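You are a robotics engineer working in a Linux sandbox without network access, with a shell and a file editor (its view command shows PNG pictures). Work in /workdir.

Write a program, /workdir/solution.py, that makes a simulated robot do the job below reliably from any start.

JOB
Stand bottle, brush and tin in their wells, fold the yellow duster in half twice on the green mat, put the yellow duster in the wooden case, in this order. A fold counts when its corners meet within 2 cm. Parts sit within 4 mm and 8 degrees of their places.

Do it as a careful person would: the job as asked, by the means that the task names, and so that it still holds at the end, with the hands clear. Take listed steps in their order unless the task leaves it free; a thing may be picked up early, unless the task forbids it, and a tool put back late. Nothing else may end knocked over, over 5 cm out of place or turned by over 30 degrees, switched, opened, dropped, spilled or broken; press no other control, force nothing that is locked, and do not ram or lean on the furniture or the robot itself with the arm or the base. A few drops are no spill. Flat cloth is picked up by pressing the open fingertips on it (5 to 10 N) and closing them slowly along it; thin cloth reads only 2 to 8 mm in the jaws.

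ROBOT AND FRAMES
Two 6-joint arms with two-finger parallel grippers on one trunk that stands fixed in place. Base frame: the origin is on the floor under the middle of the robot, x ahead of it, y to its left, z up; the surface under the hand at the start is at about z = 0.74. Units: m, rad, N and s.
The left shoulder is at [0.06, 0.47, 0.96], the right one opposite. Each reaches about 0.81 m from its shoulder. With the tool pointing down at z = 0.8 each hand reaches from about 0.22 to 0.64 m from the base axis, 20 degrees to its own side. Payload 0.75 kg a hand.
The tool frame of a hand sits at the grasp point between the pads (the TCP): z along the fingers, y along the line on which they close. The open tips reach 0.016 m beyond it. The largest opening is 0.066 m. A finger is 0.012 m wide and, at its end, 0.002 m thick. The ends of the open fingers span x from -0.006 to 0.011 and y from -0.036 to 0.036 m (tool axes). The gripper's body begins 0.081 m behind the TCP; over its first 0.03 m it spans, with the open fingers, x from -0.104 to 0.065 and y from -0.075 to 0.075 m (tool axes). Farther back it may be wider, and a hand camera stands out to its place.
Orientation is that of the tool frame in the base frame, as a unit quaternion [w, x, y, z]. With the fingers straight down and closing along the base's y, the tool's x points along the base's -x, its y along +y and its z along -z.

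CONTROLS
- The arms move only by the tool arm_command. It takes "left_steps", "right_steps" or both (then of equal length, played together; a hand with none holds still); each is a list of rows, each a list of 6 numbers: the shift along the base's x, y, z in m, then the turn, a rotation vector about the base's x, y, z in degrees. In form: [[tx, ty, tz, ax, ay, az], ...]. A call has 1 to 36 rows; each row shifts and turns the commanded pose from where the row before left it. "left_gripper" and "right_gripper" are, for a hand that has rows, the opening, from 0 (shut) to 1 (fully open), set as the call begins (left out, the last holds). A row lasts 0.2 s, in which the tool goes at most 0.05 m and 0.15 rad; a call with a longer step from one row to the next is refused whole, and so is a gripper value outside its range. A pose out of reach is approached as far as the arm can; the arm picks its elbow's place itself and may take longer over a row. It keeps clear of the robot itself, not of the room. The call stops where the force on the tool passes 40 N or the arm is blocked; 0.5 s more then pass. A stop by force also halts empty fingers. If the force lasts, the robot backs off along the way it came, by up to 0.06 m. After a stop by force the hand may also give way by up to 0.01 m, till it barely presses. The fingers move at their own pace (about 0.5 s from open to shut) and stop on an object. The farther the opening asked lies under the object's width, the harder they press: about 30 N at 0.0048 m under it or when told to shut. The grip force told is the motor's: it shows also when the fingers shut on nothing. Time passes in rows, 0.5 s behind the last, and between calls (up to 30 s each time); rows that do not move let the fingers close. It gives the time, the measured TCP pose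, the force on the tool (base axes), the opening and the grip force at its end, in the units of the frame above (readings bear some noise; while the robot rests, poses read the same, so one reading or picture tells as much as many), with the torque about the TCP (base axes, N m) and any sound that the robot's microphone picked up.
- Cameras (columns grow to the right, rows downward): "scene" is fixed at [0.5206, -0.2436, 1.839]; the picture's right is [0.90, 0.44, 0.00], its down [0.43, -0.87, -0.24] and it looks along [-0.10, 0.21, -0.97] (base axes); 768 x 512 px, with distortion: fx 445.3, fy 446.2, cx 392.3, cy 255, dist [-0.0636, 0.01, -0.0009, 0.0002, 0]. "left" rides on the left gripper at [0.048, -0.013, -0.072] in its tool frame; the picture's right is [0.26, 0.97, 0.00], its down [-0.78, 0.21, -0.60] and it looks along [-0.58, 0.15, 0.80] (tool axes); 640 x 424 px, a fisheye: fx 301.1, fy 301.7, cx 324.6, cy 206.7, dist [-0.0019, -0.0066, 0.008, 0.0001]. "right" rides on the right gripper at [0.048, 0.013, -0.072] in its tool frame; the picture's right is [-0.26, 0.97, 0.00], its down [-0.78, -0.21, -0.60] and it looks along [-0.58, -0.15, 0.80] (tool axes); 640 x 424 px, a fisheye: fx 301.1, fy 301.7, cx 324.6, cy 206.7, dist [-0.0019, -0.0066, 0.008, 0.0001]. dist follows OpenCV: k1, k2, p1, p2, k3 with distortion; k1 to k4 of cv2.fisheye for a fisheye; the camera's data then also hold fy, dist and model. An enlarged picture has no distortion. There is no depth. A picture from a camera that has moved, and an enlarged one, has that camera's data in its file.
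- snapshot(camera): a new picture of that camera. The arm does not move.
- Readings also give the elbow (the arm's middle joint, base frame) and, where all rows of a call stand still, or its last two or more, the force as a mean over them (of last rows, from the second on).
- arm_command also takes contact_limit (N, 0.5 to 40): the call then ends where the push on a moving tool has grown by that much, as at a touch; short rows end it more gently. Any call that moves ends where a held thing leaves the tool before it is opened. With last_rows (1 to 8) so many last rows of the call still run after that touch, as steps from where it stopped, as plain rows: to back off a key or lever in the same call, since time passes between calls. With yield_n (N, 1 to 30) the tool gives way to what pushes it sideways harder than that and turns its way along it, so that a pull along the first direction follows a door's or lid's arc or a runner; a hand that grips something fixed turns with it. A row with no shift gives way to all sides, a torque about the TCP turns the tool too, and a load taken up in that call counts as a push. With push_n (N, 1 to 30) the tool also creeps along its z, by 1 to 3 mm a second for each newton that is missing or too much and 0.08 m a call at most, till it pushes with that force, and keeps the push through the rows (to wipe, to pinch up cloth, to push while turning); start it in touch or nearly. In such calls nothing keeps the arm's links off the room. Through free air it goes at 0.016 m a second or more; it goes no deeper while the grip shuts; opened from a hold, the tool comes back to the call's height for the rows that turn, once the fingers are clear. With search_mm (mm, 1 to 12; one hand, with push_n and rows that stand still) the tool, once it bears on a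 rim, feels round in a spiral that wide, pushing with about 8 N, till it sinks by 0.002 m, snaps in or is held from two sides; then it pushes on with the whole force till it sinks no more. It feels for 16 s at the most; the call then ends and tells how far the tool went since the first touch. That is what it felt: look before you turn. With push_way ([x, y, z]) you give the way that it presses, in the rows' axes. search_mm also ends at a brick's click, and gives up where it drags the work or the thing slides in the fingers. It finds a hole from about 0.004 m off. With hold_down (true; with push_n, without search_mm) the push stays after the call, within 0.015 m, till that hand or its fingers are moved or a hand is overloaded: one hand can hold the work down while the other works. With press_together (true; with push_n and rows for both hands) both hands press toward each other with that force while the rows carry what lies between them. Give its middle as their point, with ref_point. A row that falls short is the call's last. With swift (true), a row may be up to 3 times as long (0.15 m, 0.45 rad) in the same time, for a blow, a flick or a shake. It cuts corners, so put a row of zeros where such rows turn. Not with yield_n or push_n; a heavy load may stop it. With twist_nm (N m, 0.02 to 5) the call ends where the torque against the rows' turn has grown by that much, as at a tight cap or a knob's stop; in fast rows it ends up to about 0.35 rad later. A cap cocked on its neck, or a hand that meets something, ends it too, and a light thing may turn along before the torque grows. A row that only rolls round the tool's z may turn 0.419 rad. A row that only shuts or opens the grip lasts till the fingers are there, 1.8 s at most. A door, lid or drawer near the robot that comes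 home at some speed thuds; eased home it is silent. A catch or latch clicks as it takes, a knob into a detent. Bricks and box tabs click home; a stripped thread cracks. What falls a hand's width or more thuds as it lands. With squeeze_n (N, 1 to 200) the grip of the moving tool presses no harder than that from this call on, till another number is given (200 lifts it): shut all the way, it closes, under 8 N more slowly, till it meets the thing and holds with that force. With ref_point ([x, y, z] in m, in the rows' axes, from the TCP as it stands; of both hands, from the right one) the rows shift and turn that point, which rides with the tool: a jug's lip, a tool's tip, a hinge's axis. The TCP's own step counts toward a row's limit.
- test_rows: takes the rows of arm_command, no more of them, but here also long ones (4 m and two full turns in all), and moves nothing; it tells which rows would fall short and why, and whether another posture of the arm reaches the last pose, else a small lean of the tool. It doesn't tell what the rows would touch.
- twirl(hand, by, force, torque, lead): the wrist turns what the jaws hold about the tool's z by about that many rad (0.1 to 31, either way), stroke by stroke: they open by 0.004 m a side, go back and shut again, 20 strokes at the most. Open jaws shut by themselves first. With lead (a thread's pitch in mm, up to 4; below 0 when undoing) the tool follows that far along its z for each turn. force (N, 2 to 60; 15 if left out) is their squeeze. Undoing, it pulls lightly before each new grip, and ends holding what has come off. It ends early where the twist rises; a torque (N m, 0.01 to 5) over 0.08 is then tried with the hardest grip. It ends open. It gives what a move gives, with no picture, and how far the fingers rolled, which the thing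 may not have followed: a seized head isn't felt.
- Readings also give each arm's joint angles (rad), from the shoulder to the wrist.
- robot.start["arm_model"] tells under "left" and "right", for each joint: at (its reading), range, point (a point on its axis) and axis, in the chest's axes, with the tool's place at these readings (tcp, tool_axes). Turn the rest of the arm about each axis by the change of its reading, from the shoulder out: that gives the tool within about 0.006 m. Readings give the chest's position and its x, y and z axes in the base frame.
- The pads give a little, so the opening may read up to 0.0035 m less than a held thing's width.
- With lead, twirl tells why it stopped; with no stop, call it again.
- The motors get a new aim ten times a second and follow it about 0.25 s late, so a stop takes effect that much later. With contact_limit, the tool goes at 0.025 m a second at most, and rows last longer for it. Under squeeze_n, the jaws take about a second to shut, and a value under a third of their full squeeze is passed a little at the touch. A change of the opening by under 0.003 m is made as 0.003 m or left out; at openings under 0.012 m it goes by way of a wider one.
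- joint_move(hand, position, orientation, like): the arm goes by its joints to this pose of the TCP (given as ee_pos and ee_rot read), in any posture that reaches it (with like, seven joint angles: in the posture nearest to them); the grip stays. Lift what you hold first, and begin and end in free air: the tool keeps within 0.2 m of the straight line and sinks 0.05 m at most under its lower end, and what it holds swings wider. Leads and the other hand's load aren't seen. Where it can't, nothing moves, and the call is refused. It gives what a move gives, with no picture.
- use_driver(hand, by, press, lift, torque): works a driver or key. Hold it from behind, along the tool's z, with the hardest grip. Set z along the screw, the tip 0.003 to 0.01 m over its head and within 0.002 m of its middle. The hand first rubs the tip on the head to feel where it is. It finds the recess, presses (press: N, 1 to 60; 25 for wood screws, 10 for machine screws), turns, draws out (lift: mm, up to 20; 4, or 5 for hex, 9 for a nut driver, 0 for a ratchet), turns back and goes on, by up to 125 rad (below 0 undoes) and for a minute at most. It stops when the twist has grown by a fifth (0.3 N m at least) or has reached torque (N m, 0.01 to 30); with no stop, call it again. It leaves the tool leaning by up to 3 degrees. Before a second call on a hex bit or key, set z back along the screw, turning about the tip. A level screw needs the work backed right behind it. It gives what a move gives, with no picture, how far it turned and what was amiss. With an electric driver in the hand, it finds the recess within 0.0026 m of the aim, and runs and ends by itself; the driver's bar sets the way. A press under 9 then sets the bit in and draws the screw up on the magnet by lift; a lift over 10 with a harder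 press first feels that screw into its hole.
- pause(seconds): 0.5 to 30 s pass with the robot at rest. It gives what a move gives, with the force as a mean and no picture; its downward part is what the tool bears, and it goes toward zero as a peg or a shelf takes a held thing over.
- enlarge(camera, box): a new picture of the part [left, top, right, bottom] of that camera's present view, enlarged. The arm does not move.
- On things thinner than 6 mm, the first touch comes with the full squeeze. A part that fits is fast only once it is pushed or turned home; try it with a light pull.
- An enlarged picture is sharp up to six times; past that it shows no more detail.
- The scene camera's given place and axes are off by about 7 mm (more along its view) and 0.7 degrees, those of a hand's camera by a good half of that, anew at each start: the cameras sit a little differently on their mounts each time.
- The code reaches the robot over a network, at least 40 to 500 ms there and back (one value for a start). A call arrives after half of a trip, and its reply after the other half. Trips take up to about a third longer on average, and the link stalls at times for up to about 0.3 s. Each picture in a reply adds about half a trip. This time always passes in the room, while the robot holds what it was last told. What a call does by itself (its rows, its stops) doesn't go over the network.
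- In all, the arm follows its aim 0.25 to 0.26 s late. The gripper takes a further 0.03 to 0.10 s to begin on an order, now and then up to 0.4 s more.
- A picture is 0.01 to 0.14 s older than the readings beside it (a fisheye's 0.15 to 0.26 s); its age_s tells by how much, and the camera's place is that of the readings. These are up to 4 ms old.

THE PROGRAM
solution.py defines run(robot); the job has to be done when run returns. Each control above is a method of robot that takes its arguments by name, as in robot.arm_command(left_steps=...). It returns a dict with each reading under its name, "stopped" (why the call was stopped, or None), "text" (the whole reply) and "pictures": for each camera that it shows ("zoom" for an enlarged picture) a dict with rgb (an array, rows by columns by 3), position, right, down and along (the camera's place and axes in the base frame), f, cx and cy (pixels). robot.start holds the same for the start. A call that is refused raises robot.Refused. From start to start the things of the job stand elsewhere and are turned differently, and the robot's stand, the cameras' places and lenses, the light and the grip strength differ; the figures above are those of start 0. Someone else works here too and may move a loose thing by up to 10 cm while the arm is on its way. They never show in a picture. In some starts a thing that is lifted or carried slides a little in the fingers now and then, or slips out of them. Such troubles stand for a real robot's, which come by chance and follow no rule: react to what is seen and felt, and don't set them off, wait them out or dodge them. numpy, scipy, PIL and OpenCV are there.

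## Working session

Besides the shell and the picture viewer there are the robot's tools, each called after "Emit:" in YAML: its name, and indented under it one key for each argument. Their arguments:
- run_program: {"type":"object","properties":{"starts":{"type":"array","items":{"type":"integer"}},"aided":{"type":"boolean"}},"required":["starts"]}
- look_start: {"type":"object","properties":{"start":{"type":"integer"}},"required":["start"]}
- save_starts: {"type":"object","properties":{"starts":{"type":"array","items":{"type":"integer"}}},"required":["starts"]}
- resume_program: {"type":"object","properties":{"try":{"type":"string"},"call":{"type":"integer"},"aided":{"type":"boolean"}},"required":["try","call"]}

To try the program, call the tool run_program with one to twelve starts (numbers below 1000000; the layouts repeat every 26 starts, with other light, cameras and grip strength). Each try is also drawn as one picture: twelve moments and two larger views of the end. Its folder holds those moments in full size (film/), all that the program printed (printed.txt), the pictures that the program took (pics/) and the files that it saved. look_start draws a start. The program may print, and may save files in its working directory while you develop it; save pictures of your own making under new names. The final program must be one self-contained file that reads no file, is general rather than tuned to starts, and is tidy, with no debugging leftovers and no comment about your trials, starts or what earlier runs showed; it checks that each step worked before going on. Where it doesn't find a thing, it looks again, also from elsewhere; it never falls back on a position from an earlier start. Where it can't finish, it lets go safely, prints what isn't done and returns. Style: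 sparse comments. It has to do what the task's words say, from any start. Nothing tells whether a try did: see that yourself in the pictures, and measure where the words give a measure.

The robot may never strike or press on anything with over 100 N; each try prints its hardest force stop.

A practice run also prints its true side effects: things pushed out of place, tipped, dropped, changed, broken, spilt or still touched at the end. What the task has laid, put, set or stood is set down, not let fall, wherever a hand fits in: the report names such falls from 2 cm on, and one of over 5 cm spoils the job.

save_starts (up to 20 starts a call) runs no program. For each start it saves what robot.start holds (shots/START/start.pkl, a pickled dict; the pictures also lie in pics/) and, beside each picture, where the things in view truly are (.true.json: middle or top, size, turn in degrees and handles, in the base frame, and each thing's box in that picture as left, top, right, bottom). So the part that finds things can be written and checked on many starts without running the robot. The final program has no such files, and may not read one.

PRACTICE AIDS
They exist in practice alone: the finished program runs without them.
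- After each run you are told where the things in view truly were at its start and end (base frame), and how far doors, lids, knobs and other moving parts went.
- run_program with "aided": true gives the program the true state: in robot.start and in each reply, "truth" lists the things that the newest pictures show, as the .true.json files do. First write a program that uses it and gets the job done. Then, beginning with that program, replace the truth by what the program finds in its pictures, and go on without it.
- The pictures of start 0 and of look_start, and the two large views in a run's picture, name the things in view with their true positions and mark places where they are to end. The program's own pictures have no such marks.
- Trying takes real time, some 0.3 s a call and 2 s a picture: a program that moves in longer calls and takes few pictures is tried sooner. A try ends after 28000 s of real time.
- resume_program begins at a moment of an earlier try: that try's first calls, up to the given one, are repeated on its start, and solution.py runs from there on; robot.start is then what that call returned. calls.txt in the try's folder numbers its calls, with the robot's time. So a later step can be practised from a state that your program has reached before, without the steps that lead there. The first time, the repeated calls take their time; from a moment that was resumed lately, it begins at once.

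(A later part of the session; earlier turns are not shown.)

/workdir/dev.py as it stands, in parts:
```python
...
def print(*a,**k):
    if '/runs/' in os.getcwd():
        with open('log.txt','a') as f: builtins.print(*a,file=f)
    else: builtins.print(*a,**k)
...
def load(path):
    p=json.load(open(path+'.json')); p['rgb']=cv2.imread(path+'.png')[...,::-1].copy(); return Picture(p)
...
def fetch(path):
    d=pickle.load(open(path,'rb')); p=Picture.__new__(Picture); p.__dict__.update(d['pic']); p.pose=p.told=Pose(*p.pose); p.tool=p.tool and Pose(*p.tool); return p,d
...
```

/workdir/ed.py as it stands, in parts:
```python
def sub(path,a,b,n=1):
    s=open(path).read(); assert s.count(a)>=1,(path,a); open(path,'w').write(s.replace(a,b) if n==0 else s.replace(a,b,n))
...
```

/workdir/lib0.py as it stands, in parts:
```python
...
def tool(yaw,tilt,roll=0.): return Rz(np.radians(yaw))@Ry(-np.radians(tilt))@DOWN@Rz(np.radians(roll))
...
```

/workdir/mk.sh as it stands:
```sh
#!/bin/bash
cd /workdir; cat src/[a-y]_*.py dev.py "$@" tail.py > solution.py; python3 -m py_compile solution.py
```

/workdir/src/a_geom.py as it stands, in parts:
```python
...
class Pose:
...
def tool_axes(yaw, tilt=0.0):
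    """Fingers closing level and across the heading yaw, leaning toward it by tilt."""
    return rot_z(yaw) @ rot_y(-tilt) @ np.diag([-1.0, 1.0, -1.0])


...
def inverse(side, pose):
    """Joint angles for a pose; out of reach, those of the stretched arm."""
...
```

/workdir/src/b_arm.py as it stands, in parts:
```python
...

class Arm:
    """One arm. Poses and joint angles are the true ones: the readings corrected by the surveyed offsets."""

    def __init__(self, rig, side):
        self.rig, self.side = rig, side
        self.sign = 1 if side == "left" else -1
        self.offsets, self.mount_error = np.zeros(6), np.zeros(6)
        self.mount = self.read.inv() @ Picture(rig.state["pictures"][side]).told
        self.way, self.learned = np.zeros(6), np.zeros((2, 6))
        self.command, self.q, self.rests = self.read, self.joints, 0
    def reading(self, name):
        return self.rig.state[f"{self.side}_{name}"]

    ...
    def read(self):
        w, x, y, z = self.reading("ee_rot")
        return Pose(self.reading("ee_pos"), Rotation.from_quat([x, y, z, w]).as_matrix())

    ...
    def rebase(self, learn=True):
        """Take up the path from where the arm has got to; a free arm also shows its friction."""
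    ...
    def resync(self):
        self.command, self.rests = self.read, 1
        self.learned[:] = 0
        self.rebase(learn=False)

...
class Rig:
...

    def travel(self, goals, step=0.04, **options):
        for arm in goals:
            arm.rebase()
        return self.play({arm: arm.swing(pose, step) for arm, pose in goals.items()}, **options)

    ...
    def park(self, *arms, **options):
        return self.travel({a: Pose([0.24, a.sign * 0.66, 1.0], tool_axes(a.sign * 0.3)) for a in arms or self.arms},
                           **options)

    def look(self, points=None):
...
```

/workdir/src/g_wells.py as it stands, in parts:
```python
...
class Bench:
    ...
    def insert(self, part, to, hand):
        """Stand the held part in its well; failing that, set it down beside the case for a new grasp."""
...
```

```bash
cd /workdir && cat dev.py tail.py q1.py lg.py mp.py sp.py ed.py; cat base.py | head -60
```

```text
import os, builtins
def print(*a,**k):
    if '/runs/' in os.getcwd():
        with open('log.txt','a') as f: builtins.print(*a,file=f)
    else: builtins.print(*a,**k)
START=int(os.getcwd().split('start')[-1]) if '/runs/' in os.getcwd() else 0
np.set_printoptions(precision=3,suppress=True,linewidth=200)
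import pickle, json
def dump(tag,arm,goal=None):
    r=arm.pose; s=''
    if goal is not None: g=goal.gap(r); s=f'err {np.round(g[:3]*1e3,1)} {np.round(np.degrees(g[3:]),1)}'
    print(tag,arm.side[0],'t',arm.rig.state['t'],r.p.round(4),s,'F',arm.reading('force'),'w',arm.width,arm.rig.state['stopped'] or '')
def thing(r,name,key='centre'):
    return next((t for t in r['truth'] if t['name']==name and key in t),None)
def cube(c,r):
    return np.array(c)+np.array([[a,b,d] for a in(-1,1) for b in(-1,1) for d in(-1,1)])*r
def load(path):
    p=json.load(open(path+'.json')); p['rgb']=cv2.imread(path+'.png')[...,::-1].copy(); return Picture(p)
def save_state(rig,case,name='state.pkl',**more):
    o=rig.overview
    pickle.dump(dict(arms=[(a.offsets,a.mount_error,a.mount.p,a.mount.R) for a in rig.arms],case=(case.p,case.R),view=(o.pose.p,o.pose.R),start=rig.robot.start,**more),open(name,'wb'))
def restore(robot,path):
    d=pickle.load(open(path,'rb')); now=robot.start; robot.start=d['start']; rig=Rig(robot); robot.start=now
    rig.state=robot.pause(seconds=.5)
    for a,(o,m,p,R) in zip(rig.arms,d['arms']):
        a.offsets,a.mount_error,a.mount=o,m,Pose(p,R); a.resync()
    rig.overview.pose=Pose(*d['view'])
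    return rig,Pose(*d['case']),d
def surveyed(robot):
    rig=Rig(robot); rig.park(); f=f'/workdir/cache/{START}.pkl'
    if os.path.exists(f):
        d=pickle.load(open(f,'rb'))
        for a,(o,m,p,R) in zip(rig.arms,d['arms']):
            a.q=a.q+o-a.offsets; a.offsets,a.mount_error=o,m
        rig.overview.pose=Pose(*d['view']); return rig,Pose(*d['case'])
    sv=Survey(rig,find_case(rig)); sv.run(); save_state(rig,sv.case); return rig,sv.case
def true_corners(rig):
    if 'truth' not in rig.robot.start: rig.true=np.zeros((4,3)); return rig.true
    t=thing(rig.robot.enlarge(camera='scene',box=rig.overview.box(cube(getattr(rig,'where',[.42,.05,TABLE]),[.25,.35,0]))),'yellow duster'); rig.true=np.array(t['own_corners']) if t and 'own_corners' in t else np.zeros((4,3)); return rig.true
def mm(v,yaw=0): return (np.asarray(v)@rot_z(yaw)*1e3).round().astype(int).tolist()
def gaps(rig,tag,yaw,pairs):
    if 'truth' not in rig.robot.start: return
    k=true_corners(rig); d=k[:,None]-k; open('marks.txt','a').write(f'{tag.split()[0]}:{rig.robot.n} '); print(tag,[mm(k[i]-k[j],yaw) for i,j in pairs],*(['max %.0f/%.0f'%(norm(d[...,:2]).max()*1e3,norm(d).max()*1e3)] if len(pairs)>2 else []))
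def keep(pic,name,**more):
    pickle.dump(dict(pic=pic.__dict__|dict(rgb=pic.rgb,pose=(pic.pose.p,pic.pose.R),told=None,tool=(pic.tool.p,pic.tool.R) if hasattr(pic,'tool') else None),**more),open(name+'.pkl','wb'))
def fetch(path):
    d=pickle.load(open(path,'rb')); p=Picture.__new__(Picture); p.__dict__.update(d['pic']); p.pose=p.told=Pose(*p.pose); p.tool=p.tool and Pose(*p.tool); return p,d
NAMES=dict(bottle='fluid bottle',brush='record brush',tin='putty tin',case='wooden case')
def tcase(r):
    t=thing(r,'wooden case','top')
    if t: R=rot_z(np.radians(t['yaw']+90)); return Pose(np.array(t['top'])+R@[.029,0,-.005],R)
def tpose(t,name):
    return Pose(np.array(t['centre'])-UP*t['size'][2]/2,rot_z(np.radians(t['yaw']+90*(name=='case'))))
def check(b,part):
    if 'truth' not in b.rig.robot.start: return ''
    r=b.rig.robot.snapshot(camera='left')
    t,c=thing(r,NAMES[part.name]),tcase(r)
    return 'T%s/%d'%(mm((c@part.well).p-tpose(t,part.name).p),t['tilt']) if t and c else 'T?'
ALL=[(0,3),(1,3),(2,3)]
def cloth_ready(robot):
    rig,case=surveyed(robot); b=Bench(rig,case); b.parts=[]; b.see_case=lambda guess=None: b.set_case(guess or b.case)
    b.slide(Pose([.40,.52,TABLE])); del b.see_case
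    return rig,b

_run=run
class Counting:
    def __init__(s,r): s.__dict__.update(r=r,n=0)
    def __setattr__(s,k,v): setattr(s.r,k,v)
    def __getattr__(s,k):
        f=getattr(s.r,k)
        if k in ('start','Refused'): return f
        def g(*a,**kw): s.__dict__['n']+=1; return f(*a,**kw)
        return g
def run(robot):
    import traceback
    try: _run(Counting(robot))
    except Exception as e: print('EXC',repr(e),[(f.name,f.lineno) for f in traceback.extract_tb(e.__traceback__)[-3:]])
def run(robot):
    rig,case=surveyed(robot); b=Bench(rig,case); b.see_case(); b.locate(b.parts)
    b.bring(b.working_place(),.02); rng=np.random.default_rng(START)
    for part in b.parts:
        if part.name=='tin' and START%2: continue
        # knock it over with a fingertip
        a=rng.uniform(0,6.28); L=rig.left
        if not part.round: a=part.pose.yaw+np.pi/2*rng.choice([-1,1])
        spot=b.free_spot(part,b.case)
        plan=b.plan(part,[part.resting(rot_z(a),spot)] if not part.round else [part.resting(rot_z(y),spot) for y in YAWS])
        hand=b.take(part,plan)
        if hand is None: b.locate([part]); continue
        b.carry(part,plan.goal,hand,.05)
        P=L.aim; axis=P.R[:,0] if not part.round else P.R[:,1]; sg=max((-1,1),key=lambda s:slack(inverse('left',Pose(P.p,rot(axis*s*.7)@P.R))))
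        L.follow([Pose(P.p,rot(axis*sg*{'bottle':.5,'brush':.8,'tin':.95}[part.name])@P.R)]); L.grip(.066,4); b.rise()
        part.pose=None; b.locate([part],True); r=robot.snapshot(camera='scene'); t=thing(r,NAMES[part.name]); print('TRUE',t and (t['centre'],t['tilt'],t['yaw']),mm(part.pose@(UP*part.height/2)),part.pose.R[:,2])
        b.handle(part)
    rig.park()
    r=robot.snapshot(camera='scene'); c=tcase(r); print('END',[(mm((c@p.well).p-tpose(t,p.name).p)[2],t['tilt']) for p in b.parts for t in [thing(r,NAMES[p.name])] if t and c])
import sys,re,glob,os
run=sys.argv[1]; skip=tuple(sys.argv[2].split(',')) if len(sys.argv)>2 and sys.argv[2] else ('@',); after=sys.argv[3] if len(sys.argv)>3 else None
for d in sorted(glob.glob(f'runs/{run}_start*'),key=lambda d:int(d.split('start')[1])):
    out=[]; L=[l.strip() for l in open(d+'/log.txt')]
    if after: L=L[L.index(after)+1:] if after in L else L[-3:]
    for l in L:
        if l.startswith(skip): continue
        l=l.replace(', ',',').replace('],[',';').replace('[','').replace(']','').replace("'",'')
        out.append(l[:230] if not l.startswith('STOP') else l[:45])
    print(d.split('start')[1]+' '+'|'.join(out))
import sys,glob; exec(open('base.py').read())
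cols,w=int(sys.argv[1]),int(sys.argv[2]); ims=[]
for r in sys.argv[3].split(','):
  for dd in sorted(glob.glob(f'runs/{r}_start*'),key=lambda d:int(d.split('start')[1])):
    for n in sys.argv[4].split(','):
        f=sorted(glob.glob(f'{dd}/{n}.pkl'))
        if f: p,d=fetch(f[-1]); im=((p.rgb/255.)**.8*255).astype(np.uint8)
        else: im=np.zeros((424,640,3),np.uint8)
        cv2.putText(im,dd[5:].replace('_start','/')+' '+n,(5,24),0,.9,(255,255,255),2); ims.append(im)
sheet(ims,cols,w)
import sys,glob; exec(open('base.py').read())
run,cols,w=sys.argv[1],int(sys.argv[2]),int(sys.argv[3]); ims=[]
for a in sys.argv[4:]:
    s,n=a.split(':'); f=sorted(glob.glob(f'runs/{run}_start{s}/{n}.pkl'))
    if not f: continue
    p,d=fetch(f[-1]); im=((p.rgb/255.)**.8*255).astype(np.uint8); cv2.putText(im,s+os.path.basename(f[-1])[:-4],(5,20),0,.7,(255,255,255),2); ims.append(im)
sheet(ims,cols,w)
def sub(path,a,b,n=1):
    s=open(path).read(); assert s.count(a)>=1,(path,a); open(path,'w').write(s.replace(a,b) if n==0 else s.replace(a,b,n))
def between(path,a,b,new):
    s=open(path).read(); i=s.index(a); j=len(s) if b is None else s.index(b,i); open(path,'w').write(s[:i]+new+s[j:])
for _f in sorted(__import__('glob').glob('src/[a-y]_*.py'))+['dev.py']: exec(open('/workdir/'+_f).read())
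np.set_printoptions(linewidth=200,suppress=True,precision=4)
def draw(pic,shape,pose,hidden=None,im=None,k=1):
    if im is None: im=cv2.resize(pic.rgb,None,fx=k,fy=k,interpolation=cv2.INTER_CUBIC)
    pts,uv,n,step=seen_edges(pic,shape,pose,hidden)
    if len(uv)==0: return im
    off=match_edges(cv2.GaussianBlur(pic.rgb.astype(np.float32),(0,0),.7),uv,n,step,2.5)
    for p,o in zip(uv,off): cv2.circle(im,tuple(np.round(((p+.5)*k-.5)*8).astype(int)),9,(0,255,255) if abs(o)<1 else (255,0,255),-1,cv2.LINE_AA,3)
    return im
def sheet(ims,cols,w,out='v/a.png'):
    ims=[cv2.resize(i,(w,int(i.shape[0]*w/i.shape[1])),interpolation=cv2.INTER_AREA) for i in ims]; rows=[]
    for i in range(0,len(ims),cols):
        r=ims[i:i+cols]; h=max(x.shape[0] for x in r); R=np.zeros((h,w*cols,3),np.uint8)
        for j,x in enumerate(r): R[:x.shape[0],j*w:(j+1)*w]=x
        rows.append(R)
    cv2.imwrite(out,np.vstack(rows)[...,::-1])
import glob
class A: pass
def replay(f):
    p,d=fetch(f); b=Bench.__new__(Bench); b.parts=all_parts(); b.n=0; b.case=Pose(*d['case']); b.arm=A(); b.arm.look=lambda:p
    part=next(x for x in b.parts if x.name in os.path.basename(f))
    for x in b.parts[:b.parts.index(part)]: x.seated=True
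    global keep; keep=lambda *a,**k:0
    c,h,seat=b.over_well(part,b.case,Pose(*d['hand'])); filled=[x.name for x in b.parts if x.seated]
    im=draw(p,lambda e:case_shape(e,filled),c or b.case,p.hidden); im=draw(p,part.shapes[0],part.pose,None,im=im); im[p.hidden>0]=im[p.hidden>0]*.8
    return b.info,im
def see(f):
    p,d=fetch(f); part=next(x for x in all_parts() if x.name in os.path.basename(f)); near=Pose(*d['near'])
    fit=part.fit(p,near,np.hstack([np.diag(level_spread(.007,.056)),sway(p,near,.003,.006)]))
    return draw(p,part.shapes[0],fit.pose,p.hidden)
```

```bash
cd /workdir && python3 lg.py 124 '' | cut -c1-2600; ls runs/124_start18 | head -80; head -c 1500 runs/124_start18/calls.txt
```

```text
5 case 0 0.79 590 0,0 -0.0|wall 0.87 2,-3,0 -127,27|case 0 0.64 482 2,2 -0.3|bottle 1.3/32|shut 30.8 -2,1,-5|carried 50 30.6|upset 544,378 (0.64,90),(0.63,90),(0.47,90)|found bottle 0 548,387|TRUE (0.588,0.408,0.756,90,119.0) 585,407,756 0.873 0.487 0.   |bottle 0.6/22 0.18 fallen|shut 30.4 -2,0,-3|carried 41 30.4|bottle 1.4/16|shut 30.4 -3,0,-2|carried 61 30.4|2,-1,-17 6,11,11,13,12 > 1,0,-1 0/-0 0.9/1.0/233 T-3,1,-3/1|well 0.94 2,0,-1 0 T-3,1,0/0|brush -0.0/22 0.36|shut 29.1 0,0,2|carried 50 29.1|upset 320,326 (0.66,0),(0.65,180),(0.65,180),(0.62,90)|found brush 0 318,332|TRUE (0.32,0.337,0.755,90,12.0) 318,332,759 0. 0. 1.|brush 0.8/0|see 0.68 -1,0,-8|shut 37.1 -1,2,-1|case 0 0.65 444 0,0 -0.3|upset 322,324 (0.58,90),(0.58,90),(0.58,90),(0.58,90)|upset 236,332 (0.58,90),(0.58,90),(0.58,90),(0.58,90)|upset 556,122 (0.58,90),(0.58,90),(0.58,90),(0.58,90)|found brush 0 325,307|brush 1.3/20  fallen|shut 37.1 1,0,0|carried 45 37.1|brush 1.3/40  fallen|see 0.47 1,1,1|shut 29.2 -3,-1,0|carried 20 29.1|brush 0.8/0|shut 29.1 1,3,-2|carried 39 29.1|-2,1,-16 8,14,16,15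,17 > 1,1,-1 0/1 1.0/0.9/135 T-2,0,0/180|well 0.91 1,0,-2 2 T-2,0,0/180|END (0,0),(0,180),(5,0)
7 case 0 0.95 829 0,0 0.1|wall 0.83 2,1,-1 27,102|case 0 0.90 671 4,-2 2.7|bottle 1.5/8|shut 30.8 0,0,-4|carried 50 30.8|upset 504,414 (0.66,90),(0.66,90),(0.63,90),(0.50,90)|found bottle 0 511,410|TRUE (0.552,0.416,0.756,90,-88.0) 553,412,756 0.999 0.034 0.   |bottle 1.3/20  fallen|shut 30.6 -3,-1,-7|carried 46 30.6|bottle 1.2/0|shut 30.8 0,0,0|carried 60 30.8|1,-2,-18 10,12,12,12,11 > 0,0,1 1/0 0.5/0.7/59 T-2,1,0/1|well 0.76 2,0,-6 1 T-2,1,0/0|brush 1.4/0|shut 29.2 -2,0,0|carried 50 29.2|upset 440,308 (0.91,90),(0.91,90),(0.91,90),(0.80,0)|found brush 0 422,322|TRUE (0.436,0.315,0.755,90,-124.0) 438,311,755  0.831 -0.557  0.   |brush 1.3/20  fallen|shut 37.2 -1,2,-1|carried 46 37.2|brush 1.3/40  fallen|STOP row 13 (left hand): the force on the too|see 0.84 7,9,-1|STOP row 8 (left hand): the force on the tool|shut 0.0 9,-14,48|case 0 0.89 581 -1,-2 2.4|upset 502,334 (0.86,90),(0.86,90),(0.74,90),(0.74,90)|found brush 0 455,355|brush 1.3/40  fallen|shut 29.4 0,3,2|carried 20 29.4|brush 0.8/0|see 0.75 -12,-5,-1|shut 29.2 -1,-1,-2|carried 121 29.2|2,3,-22 2,7,12,13,13 > -3,-2,1 2/0 0.9/0.9/149 T1,0,0/0|well 0.97 -1,-1,0 0 T0,0,0/0|END (0,0),(0,0),(5,0)
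10 case 0 0.95 767 0,0 0.6|wall 0.94 -1,-1,2 -127,-3|case 0 0.95 740 0,1 0.8|bottle 1.5/8|shut 30.7 2,0,0|carried 51 30.7|upset 548,510 (0.62,90),(0.62,90),(0.62,90),(0.33,90)|found bottle 0 572,527|TRUE (0.533,0.521,0.756,90,88.0) 530,527,756 -1.     0.019  0.   |bottle 0.5/22 -0.18 fallen|see 0.45 0,0,-1|shut 30.7 -2,1,-1|carried 42 30.7|bottle 1.4/16|shut 30.7 -2,0,-2|carried 63 30.7|-1,0,-21 7,14,15,17,16 > -1,-2,-4 2/-0 0.7/0.9/155 T-2,1,0/1|well 0.93 1,-1,-1 0 T-2,-1,0/0|brush 1.3/0|shut 29.1 0,1,-3|carried 51 29.1|upset 234,-276 (0.31,0),(0.26,180),(0.26,180)|upset 472,432 (0.76,90),(0.75,90),(0.75,90),(0.74,90)|found brush 0 450,429|TRUE (0.469,0.427,0.755,90,104.0) 469,434,755 0.968 0.249 0.   |brush 1.3/20  fallen|shut 37.1 1,1,-2|carried 46 37.1|brush 0.8/30  fallen|shut 29.4 -1,1,-1|carried 20 29.4|brush 0.8/0|shut 29.1 0,-1,1|carried 102 29.1|0,-2,-17 4,7,9,10,15 > 0,1,1 3/0 0.8/0.9/108 T-2,1,-1/2|well 0.98 -1,0,0 2 T-3,1,0/0|tin 1.5/0|shut 38.4 0,1,-3|carried 51 38.4|upset 556,418 (0.62,90),(0.61,90),(0.60,90),(0.45,90)|found tin 0 570,409|TRUE (0.554,0.403,0.76,89,-88.0) 553,409,760 -1.     0.024  0.   |tin 0.8/51 -0.18 fallen|see 0.79 -5,-5,-2|shut 38.1 1,-1,-4|carried 20 38.1|tin 0.4/0|shut 38.4 -1,0,-1|carried 62 38.4|2,-1,-20 4,11,11,12,10 > 1,0,1 3/-0 1.0/1.0/86 T-1,1,-2/5|well 0.93 1,1,-1 2 T-3,2,0/0|END (0,0),(0,0),(0,0)
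18 case 0 0.91 626 0,0 0.6|tin 1.5/0|shut 38.3 -2,0,-1|carried 20 38.3|wall 0.79 0,-1,-1 -83,102|case 0 0.79 522 1,2 1.7|bottle 1.4/32|shut 30.6 2,0,-1|carried 50 30.6|upset 548,384 (0.65,90),(0.65,90),(0.46,90),(0.46,90)|found bottle 0 554,386|TRUE (0.595,0.399,0.756,90,119.0) 590,407,756 0.873 0.488 0.   |bottle 0.6/22 0.18 fallen|see 0.05 15,-8,2|case 0 0.79 520 0,0 1.7|upset 632,448 (0.65,90),(0.65,90),(0.65,90),(0.38,90)|found bottle 0 638,454|bottle 1.4/20  fallen|see 0.41 -1,0,1|shut 30.7 1,0,1|carried 20 30.7|bottle 1.3/20  fallen|see 0.70 8,5,5|see 0.64 -14,-6,-2|case 0 0.79 521 0,0 1.7|upset 520,462 (0.66,90),(0.66,90),(0.43,90),(0.42,90)|found bottle 0 525,470|bottle 1.3/20  fallen|see 0.63 -10,-4,-2|see 0.58 7,3,3|shut 28.8 3,1,12|STOP row 3 (left hand): the held thing left t|SLIPPED T-107,-298,31/90|case 0 0.79 517 0,0 1.7|upset 520,458 (0.66,90),(0.66,90),(0.43,90),(0.42,90)|found bottle 0 524,466|bottle 1.3/20  fallen|see 0.70 6,5,7|see 0.64 -12,-5,-5|see 0.44 5,3,6|shut 30.1 2,2,9|carried 35 30.1|bottle 1.2/0|shut 30.7 1,0,4|carried 59 30.6|0,1,-19 2,8,13,12,12 > 2,-1,1 0/0 0.6/0.7/54 T-1,1,0/0|well 0.74 2,0,-5 1 T-2,1,0/0|brush 1.2/0|shut 29.0 0,0,-4|carried 50 29.0|upset 538,218 (0.92,0),(0.89,180),(0.89,180),(0.88,180)|found brush 0 538,220|TRUE (0.541,0.212,0.759,0,-3.0) 538,220,759 0. 0. 1.|brush 0.8/0|see 0.00 0,0,0|case 0 0.78 469 0,0 1.8|upset 538,218 (0.93,0),(0.89,180),(0.89,180),(0.88,180)|found brush 0 538,220|brush 0.8/0|see 0.00 0,0,0|shut 0.0 -235,821,157|case 0 0.79 473 0,0 1.8|upset 538,218 (0.92,0),(0.87,180),(0.87,180),(0.87,180)|found brush 0 538,220|brush 0.8/0|see 0.00 0,0,0|case 0 0.79 477 0,0 1.8|upset 538,218 (0.91,0),(0.87,180),(0.87,180),(0.86,180)|found brush 0 538,220|brush 0.8/0|see 0.00 0,0,0|case 0 0.78 472 0,0 1.8|upset 538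,218 (0.92,0),(0.87,180),(0.87,180),(0.87,180)|found brush 0 538,220|brush 0.8/0|see 0.00 0,0,0|case 0 0.79 477 0,0 1.8|upset 538,218 (0.94,0),(0.89,180),(0.89,180),(0.89,180)|found brush 0 538,220|brush 0.8/0|see 0.00 0,0,0|case 0 0.80 480 0,0 1.8|upset 538,218 (0.93,0),(0.88,180),(0.88,180),(0.88,180)|found brush 0 538,220|brush 0.8/0|see 0.00 0,0,0|case 0 0.79 474 0,0 1.8|upset 538,218 (0.92,0),(0.88,180),(0.88,180),(0.87,180)|found brush 0 538,220|brush 0.8/0|see 0.00 0,0,0|case 0 0.80 480 0,0 1.8|upset 538,218 (0.91,0),(0.87,180),(0.87,180),(0.87,180)|found brush 0 538,220|brush 0.8/0|see 0.00 0,0,0|case 0 0.78 473 0,0 1.8|upset 538,218 (0.92,0),(0.87,180),(0.87,180),(0.87,180)|found brush 0 538,220|brush 0.8/0|see 0.00 0,0,0|case 0 0.80 480 0,0 1.8|upset 538,218 (0.92,0),(0.87,180)
bottle04_see.pkl
bottle05_see.pkl
bottle06_see.pkl
bottle07_see.pkl
bottle08_see.pkl
bottle09_see.pkl
bottle10_see.pkl
bottle11_see.pkl
bottle12_see.pkl
bottle13_see.pkl
bottle14_see.pkl
bottle15_see.pkl
bottle16_see.pkl
bottle17_see.pkl
bottle18_see.pkl
bottle19_see.pkl
bottle20_see.pkl
bottle21_see.pkl
bottle22_see.pkl
bottle23_over.pkl
bottle24_over.pkl
bottle25_over.pkl
bottle26_well.pkl
brush27_see.pkl
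brush28_see.pkl
brush29_see.pkl
brush30_see.pkl
brush31_see.pkl
brush32_see.pkl
brush33_see.pkl
brush34_see.pkl
brush35_see.pkl
brush36_see.pkl
brush37_see.pkl
brush38_see.pkl
brush39_see.pkl
brush40_see.pkl
brush41_see.pkl
brush42_see.pkl
brush43_see.pkl
calls.txt
film
film.png
locate0.pkl
log.txt
pics
printed.txt
solution.py
tin01_see.pkl
tin02_see.pkl
tin03_see.pkl
upsetbottle5.pkl
upsetbottle6.pkl
upsetbrush19.pkl
upsetbrush20.pkl
1 4.4 s arm_command
2 5.3 s arm_command
3 5.4 s enlarge
4 6.4 s arm_command
5 6.4 s snapshot
6 6.7 s enlarge
7 7.6 s enlarge
8 7.9 s enlarge
9 14.0 s arm_command
10 14.9 s arm_command
11 15.0 s snapshot
12 16.8 s arm_command
13 16.8 s snapshot
14 18.6 s arm_command
15 18.7 s snapshot
16 20.7 s arm_command
17 22.0 s arm_command
18 22.7 s arm_command
19 25.1 s arm_command
20 25.1 s snapshot
21 26.9 s arm_command
22 29.3 s arm_command
23 30.6 s arm_command
24 31.8 s arm_command
25 33.0 s arm_command
26 35.2 s arm_command
27 36.4 s arm_command
28 36.4 s snapshot
29 38.4 s arm_command
30 40.3 s arm_command
31 44.1 s arm_command
32 45.2 s arm_command
33 46.4 s arm_command
34 47.8 s arm_command
35 48.9 s arm_command
36 49.9 s arm_command
37 51.0 s arm_command
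38 55.0 s arm_command
39 55.0 s enlarge
40 60.2 s arm_command
41 61.1 s arm_command
42 61.2 s snapshot
43 62.7 s arm_command
44 62.8 s snapshot
45 65.3 s arm_command
46 65.4 s snapshot
47 67.3 s arm_command
48 68.5 s arm_command
49 69.5 s arm_command
50 72.3 s arm_command
51 74.2 s arm_command
52 75.7 s arm_command
53 76.9 s arm_command
54 80.2 s arm_command
55 80.3 s snapshot
56 80.5 s enlarge
57 82.4 s snapshot
58 85.8 s arm_command
59 87.2 s arm_command
60 87.2 s snapshot
61 89.0 s arm_command
62 89.0 s snapshot
63 90.5 s arm_command
64 94.1 s arm_command
65 94.2 s enlarge
66 95.1 s arm_command
67 95.2 s snapshot
68 95.4 s enlarge
69 101.5 s arm_command
70 102.4 s arm_command
71 102.5 s snapshot
72 104.2 s arm_command
73 104
```

```bash
cd /workdir && cat > t23.py <<'E'
exec(open('base.py').read())
for n in (27,28,29,30,31,32,33,35):
    p,d=fetch(f'runs/124_start18/brush{n}_see.pkl')
    print(n,p.q.round(2),p.tool.p.round(3),np.round(d['near'][0],3))
E
python3 t23.py; grep -v 'arm_command$\|snapshot$\|enlarge$' runs/124_start18/calls.txt | head; python3 sp.py 124 4 400 18:brush27_see 18:brush29_see 18:brush30_see 18:brush31_see 18:brush32_see 18:brush33_see 18:bottle12_see 18:bottle13_see
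```

```text
27 [-0.42  0.86  0.72 -0.    1.53  1.2 ] [0.58  0.246 0.908] [0.579 0.249 0.74 ]
28 [-0.42  0.93  0.91 -0.    1.28  1.2 ] [0.578 0.247 0.814] [0.581 0.25  0.74 ]
29 [-0.42  1.    0.92 -0.01  1.19  1.21] [0.582 0.247 0.771] [0.581 0.25  0.739]
30 [-0.42 -0.13  1.95 -3.06  0.84  1.96] [0.491 0.274 1.306] [0.538 0.22  0.74 ]
31 [ 0.78 -0.18  1.51 -0.9   2.19  0.42] [0.29  0.528 1.211] [0.538 0.22  0.74 ]
32 [ 0.72 -0.14  1.51 -0.92  2.19  0.39] [0.303 0.518 1.207] [0.537 0.219 0.74 ]
33 [ 0.23 -0.42  1.94 -0.93  1.94  0.27] [0.25  0.365 1.161] [0.537 0.218 0.74 ]
35 [ 1.61  0.32  0.83 -0.08  1.82 -0.85] [0.048 0.922 1.153] [0.538 0.22  0.74 ]
```

View /workdir/v/a.png

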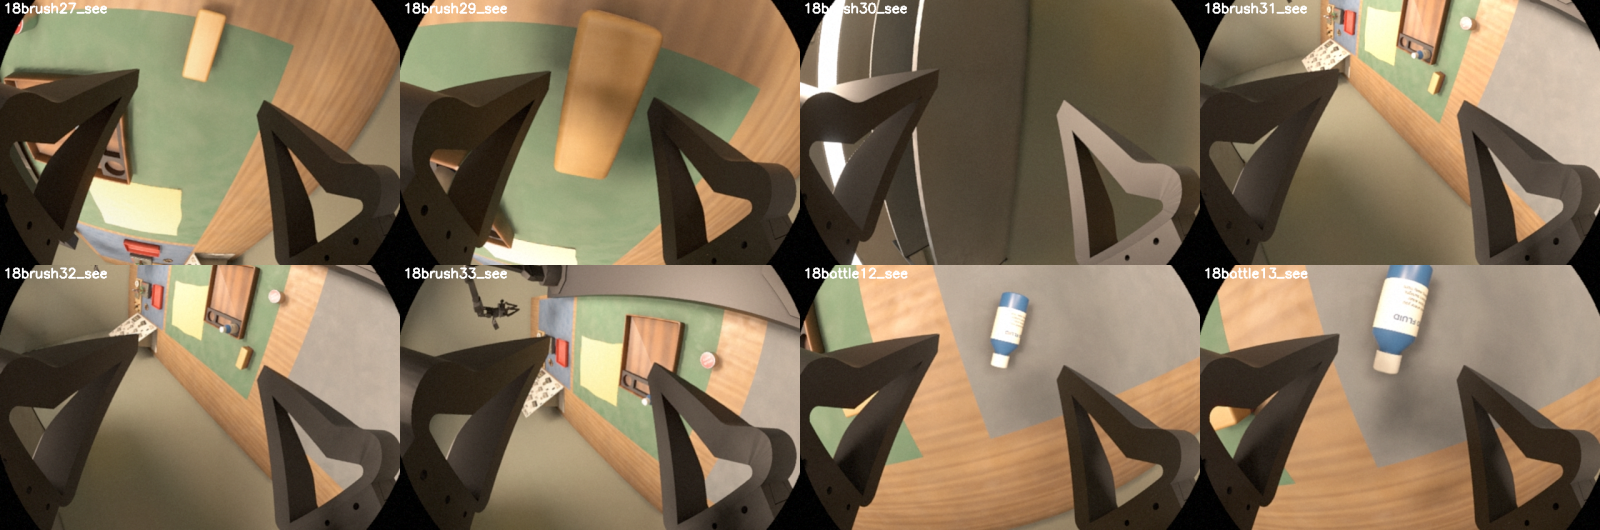

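```bash
cd /workdir && python3 - <<'E'
from ed import *
sub('src/b_arm.py','''    def travel(self, goals, step=0.04, **options):
        for arm in goals:
            arm.rebase()
''','''    def unwind(self, arm):
        """Bring a wrist that has flipped over back to the posture that all paths are planned for."""
        pose = resting_pose(arm)
        q = inverse(arm.side, pose)
        x, y, z, w = Rotation.from_matrix(pose.R).as_quat().tolist()
        self.state = self.robot.joint_move(hand=arm.side, position=pose.p.tolist(), orientation=[w, x, y, z],
                                           like=np.insert(q, 2, 0).tolist())
        arm.resync()

    def travel(self, goals, step=0.04, **options):
        for arm in goals:
            if arm.reading("joint angles")[5] < 0:
                print('UNWIND', arm.reading("joint angles"))  #dev
                self.unwind(arm)
            arm.rebase()
''')
sub('src/b_arm.py','''        return self.travel({a: Pose([0.24, a.sign * 0.66, 1.0], tool_axes(a.sign * 0.3)) for a in arms or self.arms},
                           **options)
''','''        return self.travel({arm: resting_pose(arm) for arm in arms or self.arms}, **options)
''')
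sub('src/b_arm.py','''class Arm:
''','''def resting_pose(arm):
    return Pose([0.24, arm.sign * 0.66, 1.0], tool_axes(arm.sign * 0.3))


class Arm:
''')
E
cat > t23.py <<'E'
exec(open('base.py').read())
import pickle
d=pickle.load(open('shots/0/start.pkl','rb'))
for s in('left','right'):
    w,x,y,z=d[s+'_ee_rot']; print(inverse(s,Pose(d[s+'_ee_pos'],Rotation.from_quat([x,y,z,w]).as_matrix())),d[s+'_joint angles'])
E
python3 t23.py; ./mk.sh
```

```text
[-0.694   0.0672  1.4422  0.0039  1.6432 -0.6917] [0.693, 0.07, 0.0, 1.44, 0.0, 1.644, 0.691]
[ 0.9394  0.4485  1.1303 -0.0006  1.5771  0.9374] [0.939, 0.45, 0.0, 1.127, 0.0, 1.578, 0.935]
```

Emit:
run_program:
  starts: [31,32,53,44]
  aided: true

```text
start 31: the program ran to its end; ended at 529 s after 334 calls; force stops 0; side effects: none; picture: runs/125_start31/film.png
truly, at the start (base frame, m): fluid bottle middle [0.699, 0.239, 0.782], turned 128.0 degrees; record brush middle [0.219, 0.201, 0.759], turned -72.0 degrees; putty tin middle [0.565, 0.284, 0.757], turned -22.0 degrees; yellow duster middle [0.568, -0.205, 0.74], its own corners [[0.402, -0.095, 0.741], [0.479, -0.374, 0.741], [0.725, -0.312, 0.741], [0.648, -0.033, 0.743]], 100% lying open; green mat top [0.435, -0.03, 0.74], turned 90.0 degrees; wooden case top [0.496, 0.11, 0.745], turned -90.0 degrees; wooden case middle [0.525, 0.11, 0.755], turned -90.0 degrees
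truly, at the end (base frame, m): fluid bottle middle [0.625, 0.185, 0.787], turned 9.0 degrees; record brush middle [0.625, 0.114, 0.764], turned -90.0 degrees; putty tin middle [0.626, 0.04, 0.762], turned -52.0 degrees; yellow duster middle [0.509, 0.112, 0.749], its own corners [[0.58, 0.063, 0.746], [0.58, 0.06, 0.757], [0.59, 0.071, 0.751], [0.577, 0.051, 0.746]], 28% lying open; green mat top [0.435, -0.03, 0.74], turned 90.0 degrees; wooden case top [0.498, 0.112, 0.745], turned -90.0 degrees; switch spacer middle [0.475, -0.668, 0.807], turned -90.0 degrees; switch spacer middle [0.475, -0.732, 0.807], turned -90.0 degrees; green wafer middle [0.475, -0.7, 0.795], turned -90.0 degrees; switch spacer middle [0.475, -0.668, 0.783], turned -90.0 degrees; selector base middle [0.475, -0.7, 0.8], turned -90.0 degrees; scrap tray middle [0.49, -0.5, 0.752], turned -90.0 degrees; new wafer middle [0.45, -0.895, 0.765], turned -90.0 degrees

start 32: the program ran to its end; ended at 593 s after 361 calls; force stops 1, the hardest at 40 N; side effects: none; picture: runs/125_start32/film.png
truly, at the start (base frame, m): fluid bottle middle [0.393, 0.062, 0.782], turned 27.0 degrees; record brush middle [0.541, 0.218, 0.759], turned 1.0 degrees; putty tin middle [0.287, 0.167, 0.757], turned -77.0 degrees; yellow duster middle [0.557, -0.335, 0.74], its own corners [[0.487, -0.148, 0.741], [0.386, -0.419, 0.741], [0.621, -0.513, 0.741], [0.723, -0.242, 0.743]], 100% lying open; green mat top [0.485, -0.13, 0.74], turned 90.0 degrees; wooden case top [0.546, 0.01, 0.745], turned -90.0 degrees; wooden case middle [0.575, 0.01, 0.755], turned -90.0 degrees
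truly, at the end (base frame, m): fluid bottle middle [0.673, 0.102, 0.787], turned 118.0 degrees; record brush middle [0.68, 0.029, 0.764], turned -87.0 degrees; putty tin middle [0.684, -0.045, 0.762], turned -142.0 degrees; yellow duster middle [0.559, 0.016, 0.75], its own corners [[0.634, -0.037, 0.748], [0.633, -0.035, 0.749], [0.636, -0.03, 0.751], [0.629, -0.04, 0.746]], 27% lying open; green mat top [0.485, -0.13, 0.74], turned 90.0 degrees; wooden case top [0.552, 0.02, 0.745], turned -87.0 degrees; switch spacer middle [0.525, -0.768, 0.807], turned -90.0 degrees; switch spacer middle [0.525, -0.768, 0.783], turned -90.0 degrees; green wafer middle [0.525, -0.8, 0.795], turned -90.0 degrees; switch spacer middle [0.525, -0.832, 0.807], turned -90.0 degrees; scrap tray middle [0.54, -0.6, 0.752], turned -90.0 degrees; selector base middle [0.525, -0.8, 0.8], turned -90.0 degrees

start 53: the program ran to its end; ended at 463 s after 302 calls; force stops 2, the hardest at 40 N; side effects: none; picture: runs/125_start53/film.png
truly, at the start (base frame, m): fluid bottle middle [0.634, 0.312, 0.782], turned -109.0 degrees; record brush middle [0.308, 0.303, 0.759], turned 137.0 degrees; putty tin middle [0.46, 0.299, 0.757], turned -156.0 degrees; yellow duster middle [0.522, -0.233, 0.74], its own corners [[0.376, -0.098, 0.741], [0.406, -0.385, 0.741], [0.658, -0.365, 0.741], [0.629, -0.078, 0.743]], 100% lying open; green mat top [0.435, -0.03, 0.74], turned 90.0 degrees; wooden case top [0.496, 0.11, 0.745], turned -90.0 degrees; wooden case middle [0.525, 0.11, 0.755], turned -90.0 degrees
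truly, at the end (base frame, m): fluid bottle middle [0.623, 0.189, 0.787], turned -142.0 degrees; record brush middle [0.623, 0.117, 0.764], turned 90.0 degrees; putty tin middle [0.625, 0.042, 0.762], turned -79.0 degrees; yellow duster middle [0.499, 0.111, 0.749], its own corners [[0.557, 0.048, 0.747], [0.568, 0.054, 0.75], [0.581, 0.066, 0.746], [0.565, 0.046, 0.746]], 29% lying open; green mat top [0.435, -0.03, 0.74], turned 90.0 degrees; wooden case top [0.497, 0.112, 0.745], turned -89.0 degrees; switch spacer middle [0.475, -0.668, 0.807], turned -90.0 degrees; switch spacer middle [0.475, -0.732, 0.807], turned -90.0 degrees; green wafer middle [0.475, -0.7, 0.795], turned -90.0 degrees; switch spacer middle [0.475, -0.668, 0.783], turned -90.0 degrees; selector base middle [0.475, -0.7, 0.8], turned -90.0 degrees; scrap tray middle [0.49, -0.5, 0.752], turned -90.0 degrees; new wafer middle [0.45, -0.895, 0.765], turned -90.0 degrees

start 44: the program ran to its end; ended at 425 s after 215 calls; force stops 0; side effects: none; picture: runs/125_start44/film.png
truly, at the start (base frame, m): fluid bottle middle [0.676, 0.212, 0.782], turned 67.0 degrees; record brush middle [0.582, 0.241, 0.759], turned 87.0 degrees; putty tin middle [0.292, 0.098, 0.757], turned -62.0 degrees; yellow duster middle [0.486, -0.209, 0.74], its own corners [[0.345, -0.069, 0.741], [0.365, -0.357, 0.741], [0.618, -0.346, 0.741], [0.598, -0.057, 0.743]], 100% lying open; green mat top [0.435, -0.08, 0.74], turned 90.0 degrees; wooden case top [0.496, 0.06, 0.745], turned -90.0 degrees; wooden case middle [0.525, 0.06, 0.755], turned -90.0 degrees
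truly, at the end (base frame, m): fluid bottle middle [0.459, 0.14, 0.787], turned -53.0 degrees; record brush middle [0.626, 0.23, 0.755], turned 79.0 degrees; putty tin middle [0.303, 0.265, 0.757], turned -47.0 degrees; yellow duster middle [0.486, -0.209, 0.74], its own corners [[0.345, -0.069, 0.741], [0.365, -0.357, 0.741], [0.618, -0.346, 0.741], [0.598, -0.057, 0.743]], 100% lying open; green mat top [0.435, -0.08, 0.74], turned 90.0 degrees; wooden case top [0.335, 0.065, 0.745], turned -89.0 degrees; switch spacer middle [0.475, -0.718, 0.807], turned -90.0 degrees; green wafer middle [0.475, -0.75, 0.795], turned -90.0 degrees; switch spacer middle [0.475, -0.718, 0.783], turned -90.0 degrees; switch spacer middle [0.475, -0.782, 0.807], turned -90.0 degrees; selector base middle [0.475, -0.75, 0.8], turned -90.0 degrees; scrap tray middle [0.49, -0.55, 0.752], turned -90.0 degrees; new wafer middle [0.45, -0.945, 0.765], turned -90.0 degrees
```

```bash
cd /workdir; python3 lg.py 125 'land,astride,blunt,stair,dep,G ,pin,off,moved,at ' | cut -c1-3000
```

```text
31 survey 5|survey 5|case 0 0.85 632 0,0 0.2|wall 0.95 2,0,1 -127,27|case 0 0.86 642 2,-1 0.5|bottle 1.3/32|shut 30.7 1,1,0|carried 60 30.7|0,0,-19 4,11,14,14,14 > 0,1,1 0/-0 0.5/0.6/32 T0,1,0/0|well 0.54 0,1,0 1 T0,1,0/0|brush 0.2/22 0.36|shut 29.2 0,0,0|carried 59 29.2|2,0,-16 3,6,10,11,11 > 1,1,6 8/0 0.9/0.9/108 T-2,-1,-6/8|> 3,2,8 9/0 1.0/0.9/103 T-3,1,-8/10|> -1,-1,7 4/-1 1.0/0.9/128 T0,-2,-7/4|12,-8,-22 10,11,13,14,14 > -8,-1,10 8/0 1.0/0.9/135 T1,-4,-11/8|> 1,1,2 1/-0 1.0/0.9/121 T-2,2,-3/0|well 1.00 0,-1,0 3 T-2,2,0/0|tin 0.3/8|shut 38.5 3,-1,0|carried 119 38.1|0,-1,-17 8,15,16,15,15 > 2,1,-2 0/-0 1.0/0.9/51 T-4,1,0/1|well 1.00 2,1,-2 1 T-2,3,0/0|wall 0.69 -9,5,-2 -4,102|case 0 0.78 274 -12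,3 -1.3|duster 0 0.072 252,285,251|scoop 0:1.9,-1:1.5|below 0.028 0 -55 4 -2 0,1;0,-1|h1 15,-11,10;10,8,18|e1 3,-9,3;13,1,7|size 6,4|scoop 1:1.9|up2 0.00 9,-1,1|shift -3,2 -3,2|held -6,-1,3;-11,-20,39;-12,-21,48 max 24/54|e2 -8,2,0;7,6,13;0,9,16 max 16/20|iron -8,4,1;7,8,12;1,14,5 max 16/20|size 9,15|MAT -8,4,1;9,8,9;1,15,5 max 18/20|shut3 3.0 -7,0,0;2,0,11;-7,4,6 max 10/14|lifted -5,3,0;2,-2,10;-3,6,5 max 9/13|turned -6,0,0;0,0,11;-9,5,6 max 10/13|CASE -11,4,1;-8,4,11;-19,14,5 max 24/24|in case 4509 -87,-75 51,78|wall 0.84 -1,3,2 -99,102|case 0 0.82 372 2,6 3.5|wall 0.96 0,-2,2 -127,-80|case 0 0.83 371 -1,0 2.2|wall 0.91 0,-2,2 -127,-3|case 0 0.83 371 0,0 0.7|HOME 2,2 0.4|END -12,3,0;-9,3,11;-20,13,5 max 24/24|in case 4601 -85,-74 52,76
32 survey 5|survey 5|case 0 0.91 721 0,0 -0.5|bottle 1.5/0|shut 30.9 -2,1,-2|carried 20 30.9|brush 1.5/0|shut 29.2 1,1,-2|carried 20 29.2|wall 0.80 1,0,-1 -52,102|case 0 0.98 711 0,-1 -0.9|bottle 1.4/16|shut 30.9 0,0,0|carried 63 30.9|-3,0,-24 5,5,5,5,5,5,6 > -13,-3,13 14/-0 0.8/1.0/213 T-1,5,-15/13|> 0,3,-4 1/-0 0.7/1.0/183 T0,-1,0/1|well 0.93 1,1,-4 1 T0,-2,0/0|brush 0.7/0|shut 29.2 0,2,0|carried 122 29.2|0,-3,-23 4,6,8,14,14 > 0,1,1 1/1 1.0/0.9/133 T-2,2,-1/1|well 0.97 0,-1,0 3 T-2,2,0/0|tin 0.3/0|shut 38.4 -2,1,-3|carried 60 38.1|1,1,-20 3,5,7,9,10,12 > -1,3,2 1/0 0.8/1.0/36 T-3,2,-4/1|well 1.00 1,2,-4 1 T-2,2,0/0|wall 0.61 0,-1,0 -20,102|case 0 0.96 328 1,-6 -0.8|duster 0 0.073 253,287,250|duster 0 0.073 253,285,253|STOP row 1 (right hand): the force on the too|scoop 3:2.0,-1:1.4|below 0.022 0.015 -66 -2 -1 6,2;5,2|h1 8,-1,18;8,5,10|e1 2,-8,16;6,6,3|size 6,6|scoop 2:2.4|up2 0.00 8,2,-10|shift -13,6 -12,7|held 2,-2,10;-28,-46,45;-19,-40,52 max 53/70|e2 2,-2,7;6,-5,6;6,-6,8 max 9/12|iron 3,-1,6;7,-4,4;8,-7,4 max 10/11|size 8,2|MAT 3,-1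,5;7,-4,3;8,-6,3 max 10/11|shut3 3.4 6,-1,4;11,-5,2;10,-6,3 max 12/12|lifted 6,0,3;6,-2,4;2,-1,5 max 6/7|turned 5,1,3;5,0,4;0,0,5 max 5/6|CASE -3,4,2;-5,3,3;-10,6,5 max 12/13|in case 4395 -87,-79 43,76|wall 0.86 -1,5,0 -51,102|case 0 0.84 384 5,3 3.9|wall 0.89 1,1,1 -127,43|case 0 0.84 394 1,2 2.8|wall 0.88 0,1,0 -127,27|case 0 0.85 393 3,5 2.4|HOME 6,10 2.9|END -3,5,2;-5,4,3;-10,7,5 max 12/13|in case 4476 -88,-78 44,72
44 survey 5|survey 5|case 0 0.92 592 0,0 0.7|tin 1.5/0|shut 38.3 0,-1,-2|carried 20 38.3|wall 0.82 -2,0,0 -98,102|case 0 0.84 551 3,2 2.1|bottle 1.3/32|shut 30.7 0,-1,-2|carried 60 30.7|2,1,-18 9,15,15,15,15 > 1,0,0 1/-0 0.6/0.4/38 T-1,0,0/2|well 0.55 -2,-1,0 1 T1,1,0/0|brush 0.8/0|shut 29.0 0,-2,-1|STOP row 6 (left hand): the held thing left t|SLIPPED T-79,-174,9/90|case 0 0.87 519 0,-1 1.9|upset 530,248 (0.81,90),(0.80,90),(0.78,90),(0.73,90)|found brush 0 556,247|brush 1.3/20  fallen|see 0.17 0,12,1|case 0 0.88 527 0,0 1.9|upset 614,236 (0.79,180),(0.79,180),(0.76,90),(0.73,90)|found brush 0 624,238|brush 0.1/28 -0.36 fallen|see 0.32 1,1,-3|case 0 0.88 525 0,0 1.9|upset 614,236 (0.79,180),(0.79,180),(0.76,90),(0.74,90)|found brush 0 624,238|brush 0.1/28 -0.36 fallen|see 0.33 1,2,-1|case 0 0.89 533 0,0 1.9|upset 614,236 (0.79,180),(0.79,180),(0.77,90),(0.74,90)|found brush 0 624,238|brush 0.1/28 -0.36 fallen|see 0.32 1,2,-1|case 0 0.88 526 0,0 1.9|upset 614,236 (0.79,180),(0.79,180),(0.75,90),(0.74,90)|found brush 0 624,238|brush 0.1/28 -0.36 fallen|see 0.33 1,1,-1|case 0 0.87 522 0,0 1.9|upset 614,236 (0.79,180),(0.79,180),(0.73,90),(0.73,90)|found brush 0 624,238|brush 0.1/28 -0.36 fallen|see 0.33 1,2,-1|case 0 0.88 530 0,0 1.9|upset 614,236 (0.79,180),(0.79,180),(0.74,90),(0.71,90)|found brush 0 624,238|brush 0.1/28 -0.36 fallen|see 0.33 1,2,0|case 0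 0.88 527 0,0 1.9|upset 614,236 (0.79,180),(0.79,180),(0.75,90),(0.74,90)|found brush 0 624,238|brush 0.1/28 -0.36 fallen|see 0.33 1,1,-3|case 0 0.88 530 0,0 1.9|upset 614,236 (0.79,180),(0.79,180),(0.75,90),(0.72,90)|found brush 0 624,238|brush 0.1/28 -0.36 fallen|see 0.33 1,2,-1|case 0 0.88 526 0,0 1.9|upset 614,236 (0.78,180),(0.78,180),(0.76,90),(0.73,90)|found brush 0 624,238|brush 0.1/28 -0.36 fallen|see 0.32 1,2,-1|case 0 0.87 524 0,0 1.9|upset 614,236 (0.79,180),(0.79,180),(0.75,90),(0.73,90)|found brush 0 624,238|brush 0.1/28 -0.36 fallen|see 0.33 1,2,-1|case 0 0.88 525 0,0 1.9|upset 614,236 (0.79,180),(0.79,180),(0.76,90),(0.71,90)|found brush 0 625,238|Stopped: the brush could not be set in place. Not done: stand the brush in its well; stand the tin in its well; fold the duster twice; put the duster in the case; bring the case back to its place.
53 survey 5|survey 5|case 0 0.75 549 0,0 0.3|wall 0.87 -1,1,0 43,102|case 0 0.86 495 4,-1 2.2|bottle 1.3/8|shut 30.5 3,-1,2|carried 60 30.7|-4,2,-18 1,9,12,12,12 > 1,-1,2 4/0 0.6/0.8/80 T-4,2,-1/5|well 0.83 2,0,-5 1 T-2,0,0/0|brush 0.8/0|shut 29.2 1,0,-2|carried 41 29.2|1,2,-19 4,5,12,15,16 > 1,0,0 0/0 0.9/0.9/130 T-1,1,0/1|well 0.94 1,-2,0 2 T-1,1,0/0|tin 0.4/0|shut 38.4 0,0,0|carried 62 38.4|0,0,-19 10,18,17,15,18 > -2,-1,-1 2/0 1.0/1.0/68 T-1,3,-1/3|well 0.98 -2,-2,-2 4 T0,3,0/0|wall 0.71 -2,1,1 11,102|case 0 0.92 269 -4,-3 -1.5|duster 0 0.073 252,288,252|STOP row 1 (right hand): the force on the too|scoop -1:1.8,-2:1.9|below 0.028 0 -61 3 -3 0,-4;-2,-5|h1 15,-8,11;5,-1,3|e1 13,-3,3;1,10,1|size 4,6|STOP row 1 (left hand): the force on the tool|scoop -1:2.4|up2 0.00 8,1,-9|shift -17,9 -17,10|held 0,-11,2;-33,-55,48;-24,-48,56 max 64/80|e2 -2,-8,1;8,-3,8;9,-7,7 max 11/13|iron 0,-8,0;9,-2,5;7,-6,5 max 11/12|size 5,8|MAT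 0,-7,0;10,-2,4;7,-6,5 max 11/12|shut3 8.6 3,-7,0;5,1,3;6,-1,4 max 8/9|lifted 0,-7,0;-2,1,3;-2,2,4 max 9/10|turned 3,-7,0;-1,1,4;-4,2,5 max 11/12|CASE -2,-9,1;-8,2,4;-19,15,0 max 30/30|in case 4409 -88,-65 47,80|wall 0.74 2,6,0 -98,102|case 0 0.71 307 11,14 7.4|wall 0.98 -1,0,0 -127,-80|case 0 0.73 332 0,1 2.9|wall 0.99 -1,0,0 -127,-19|case 0 0.72 330 2,1 1.6|HOME 1,2 1.3|END -2,-8,1;-8,3,4;-20,16,0 max 30/30|in case 4856 -94,-72 45,72
```

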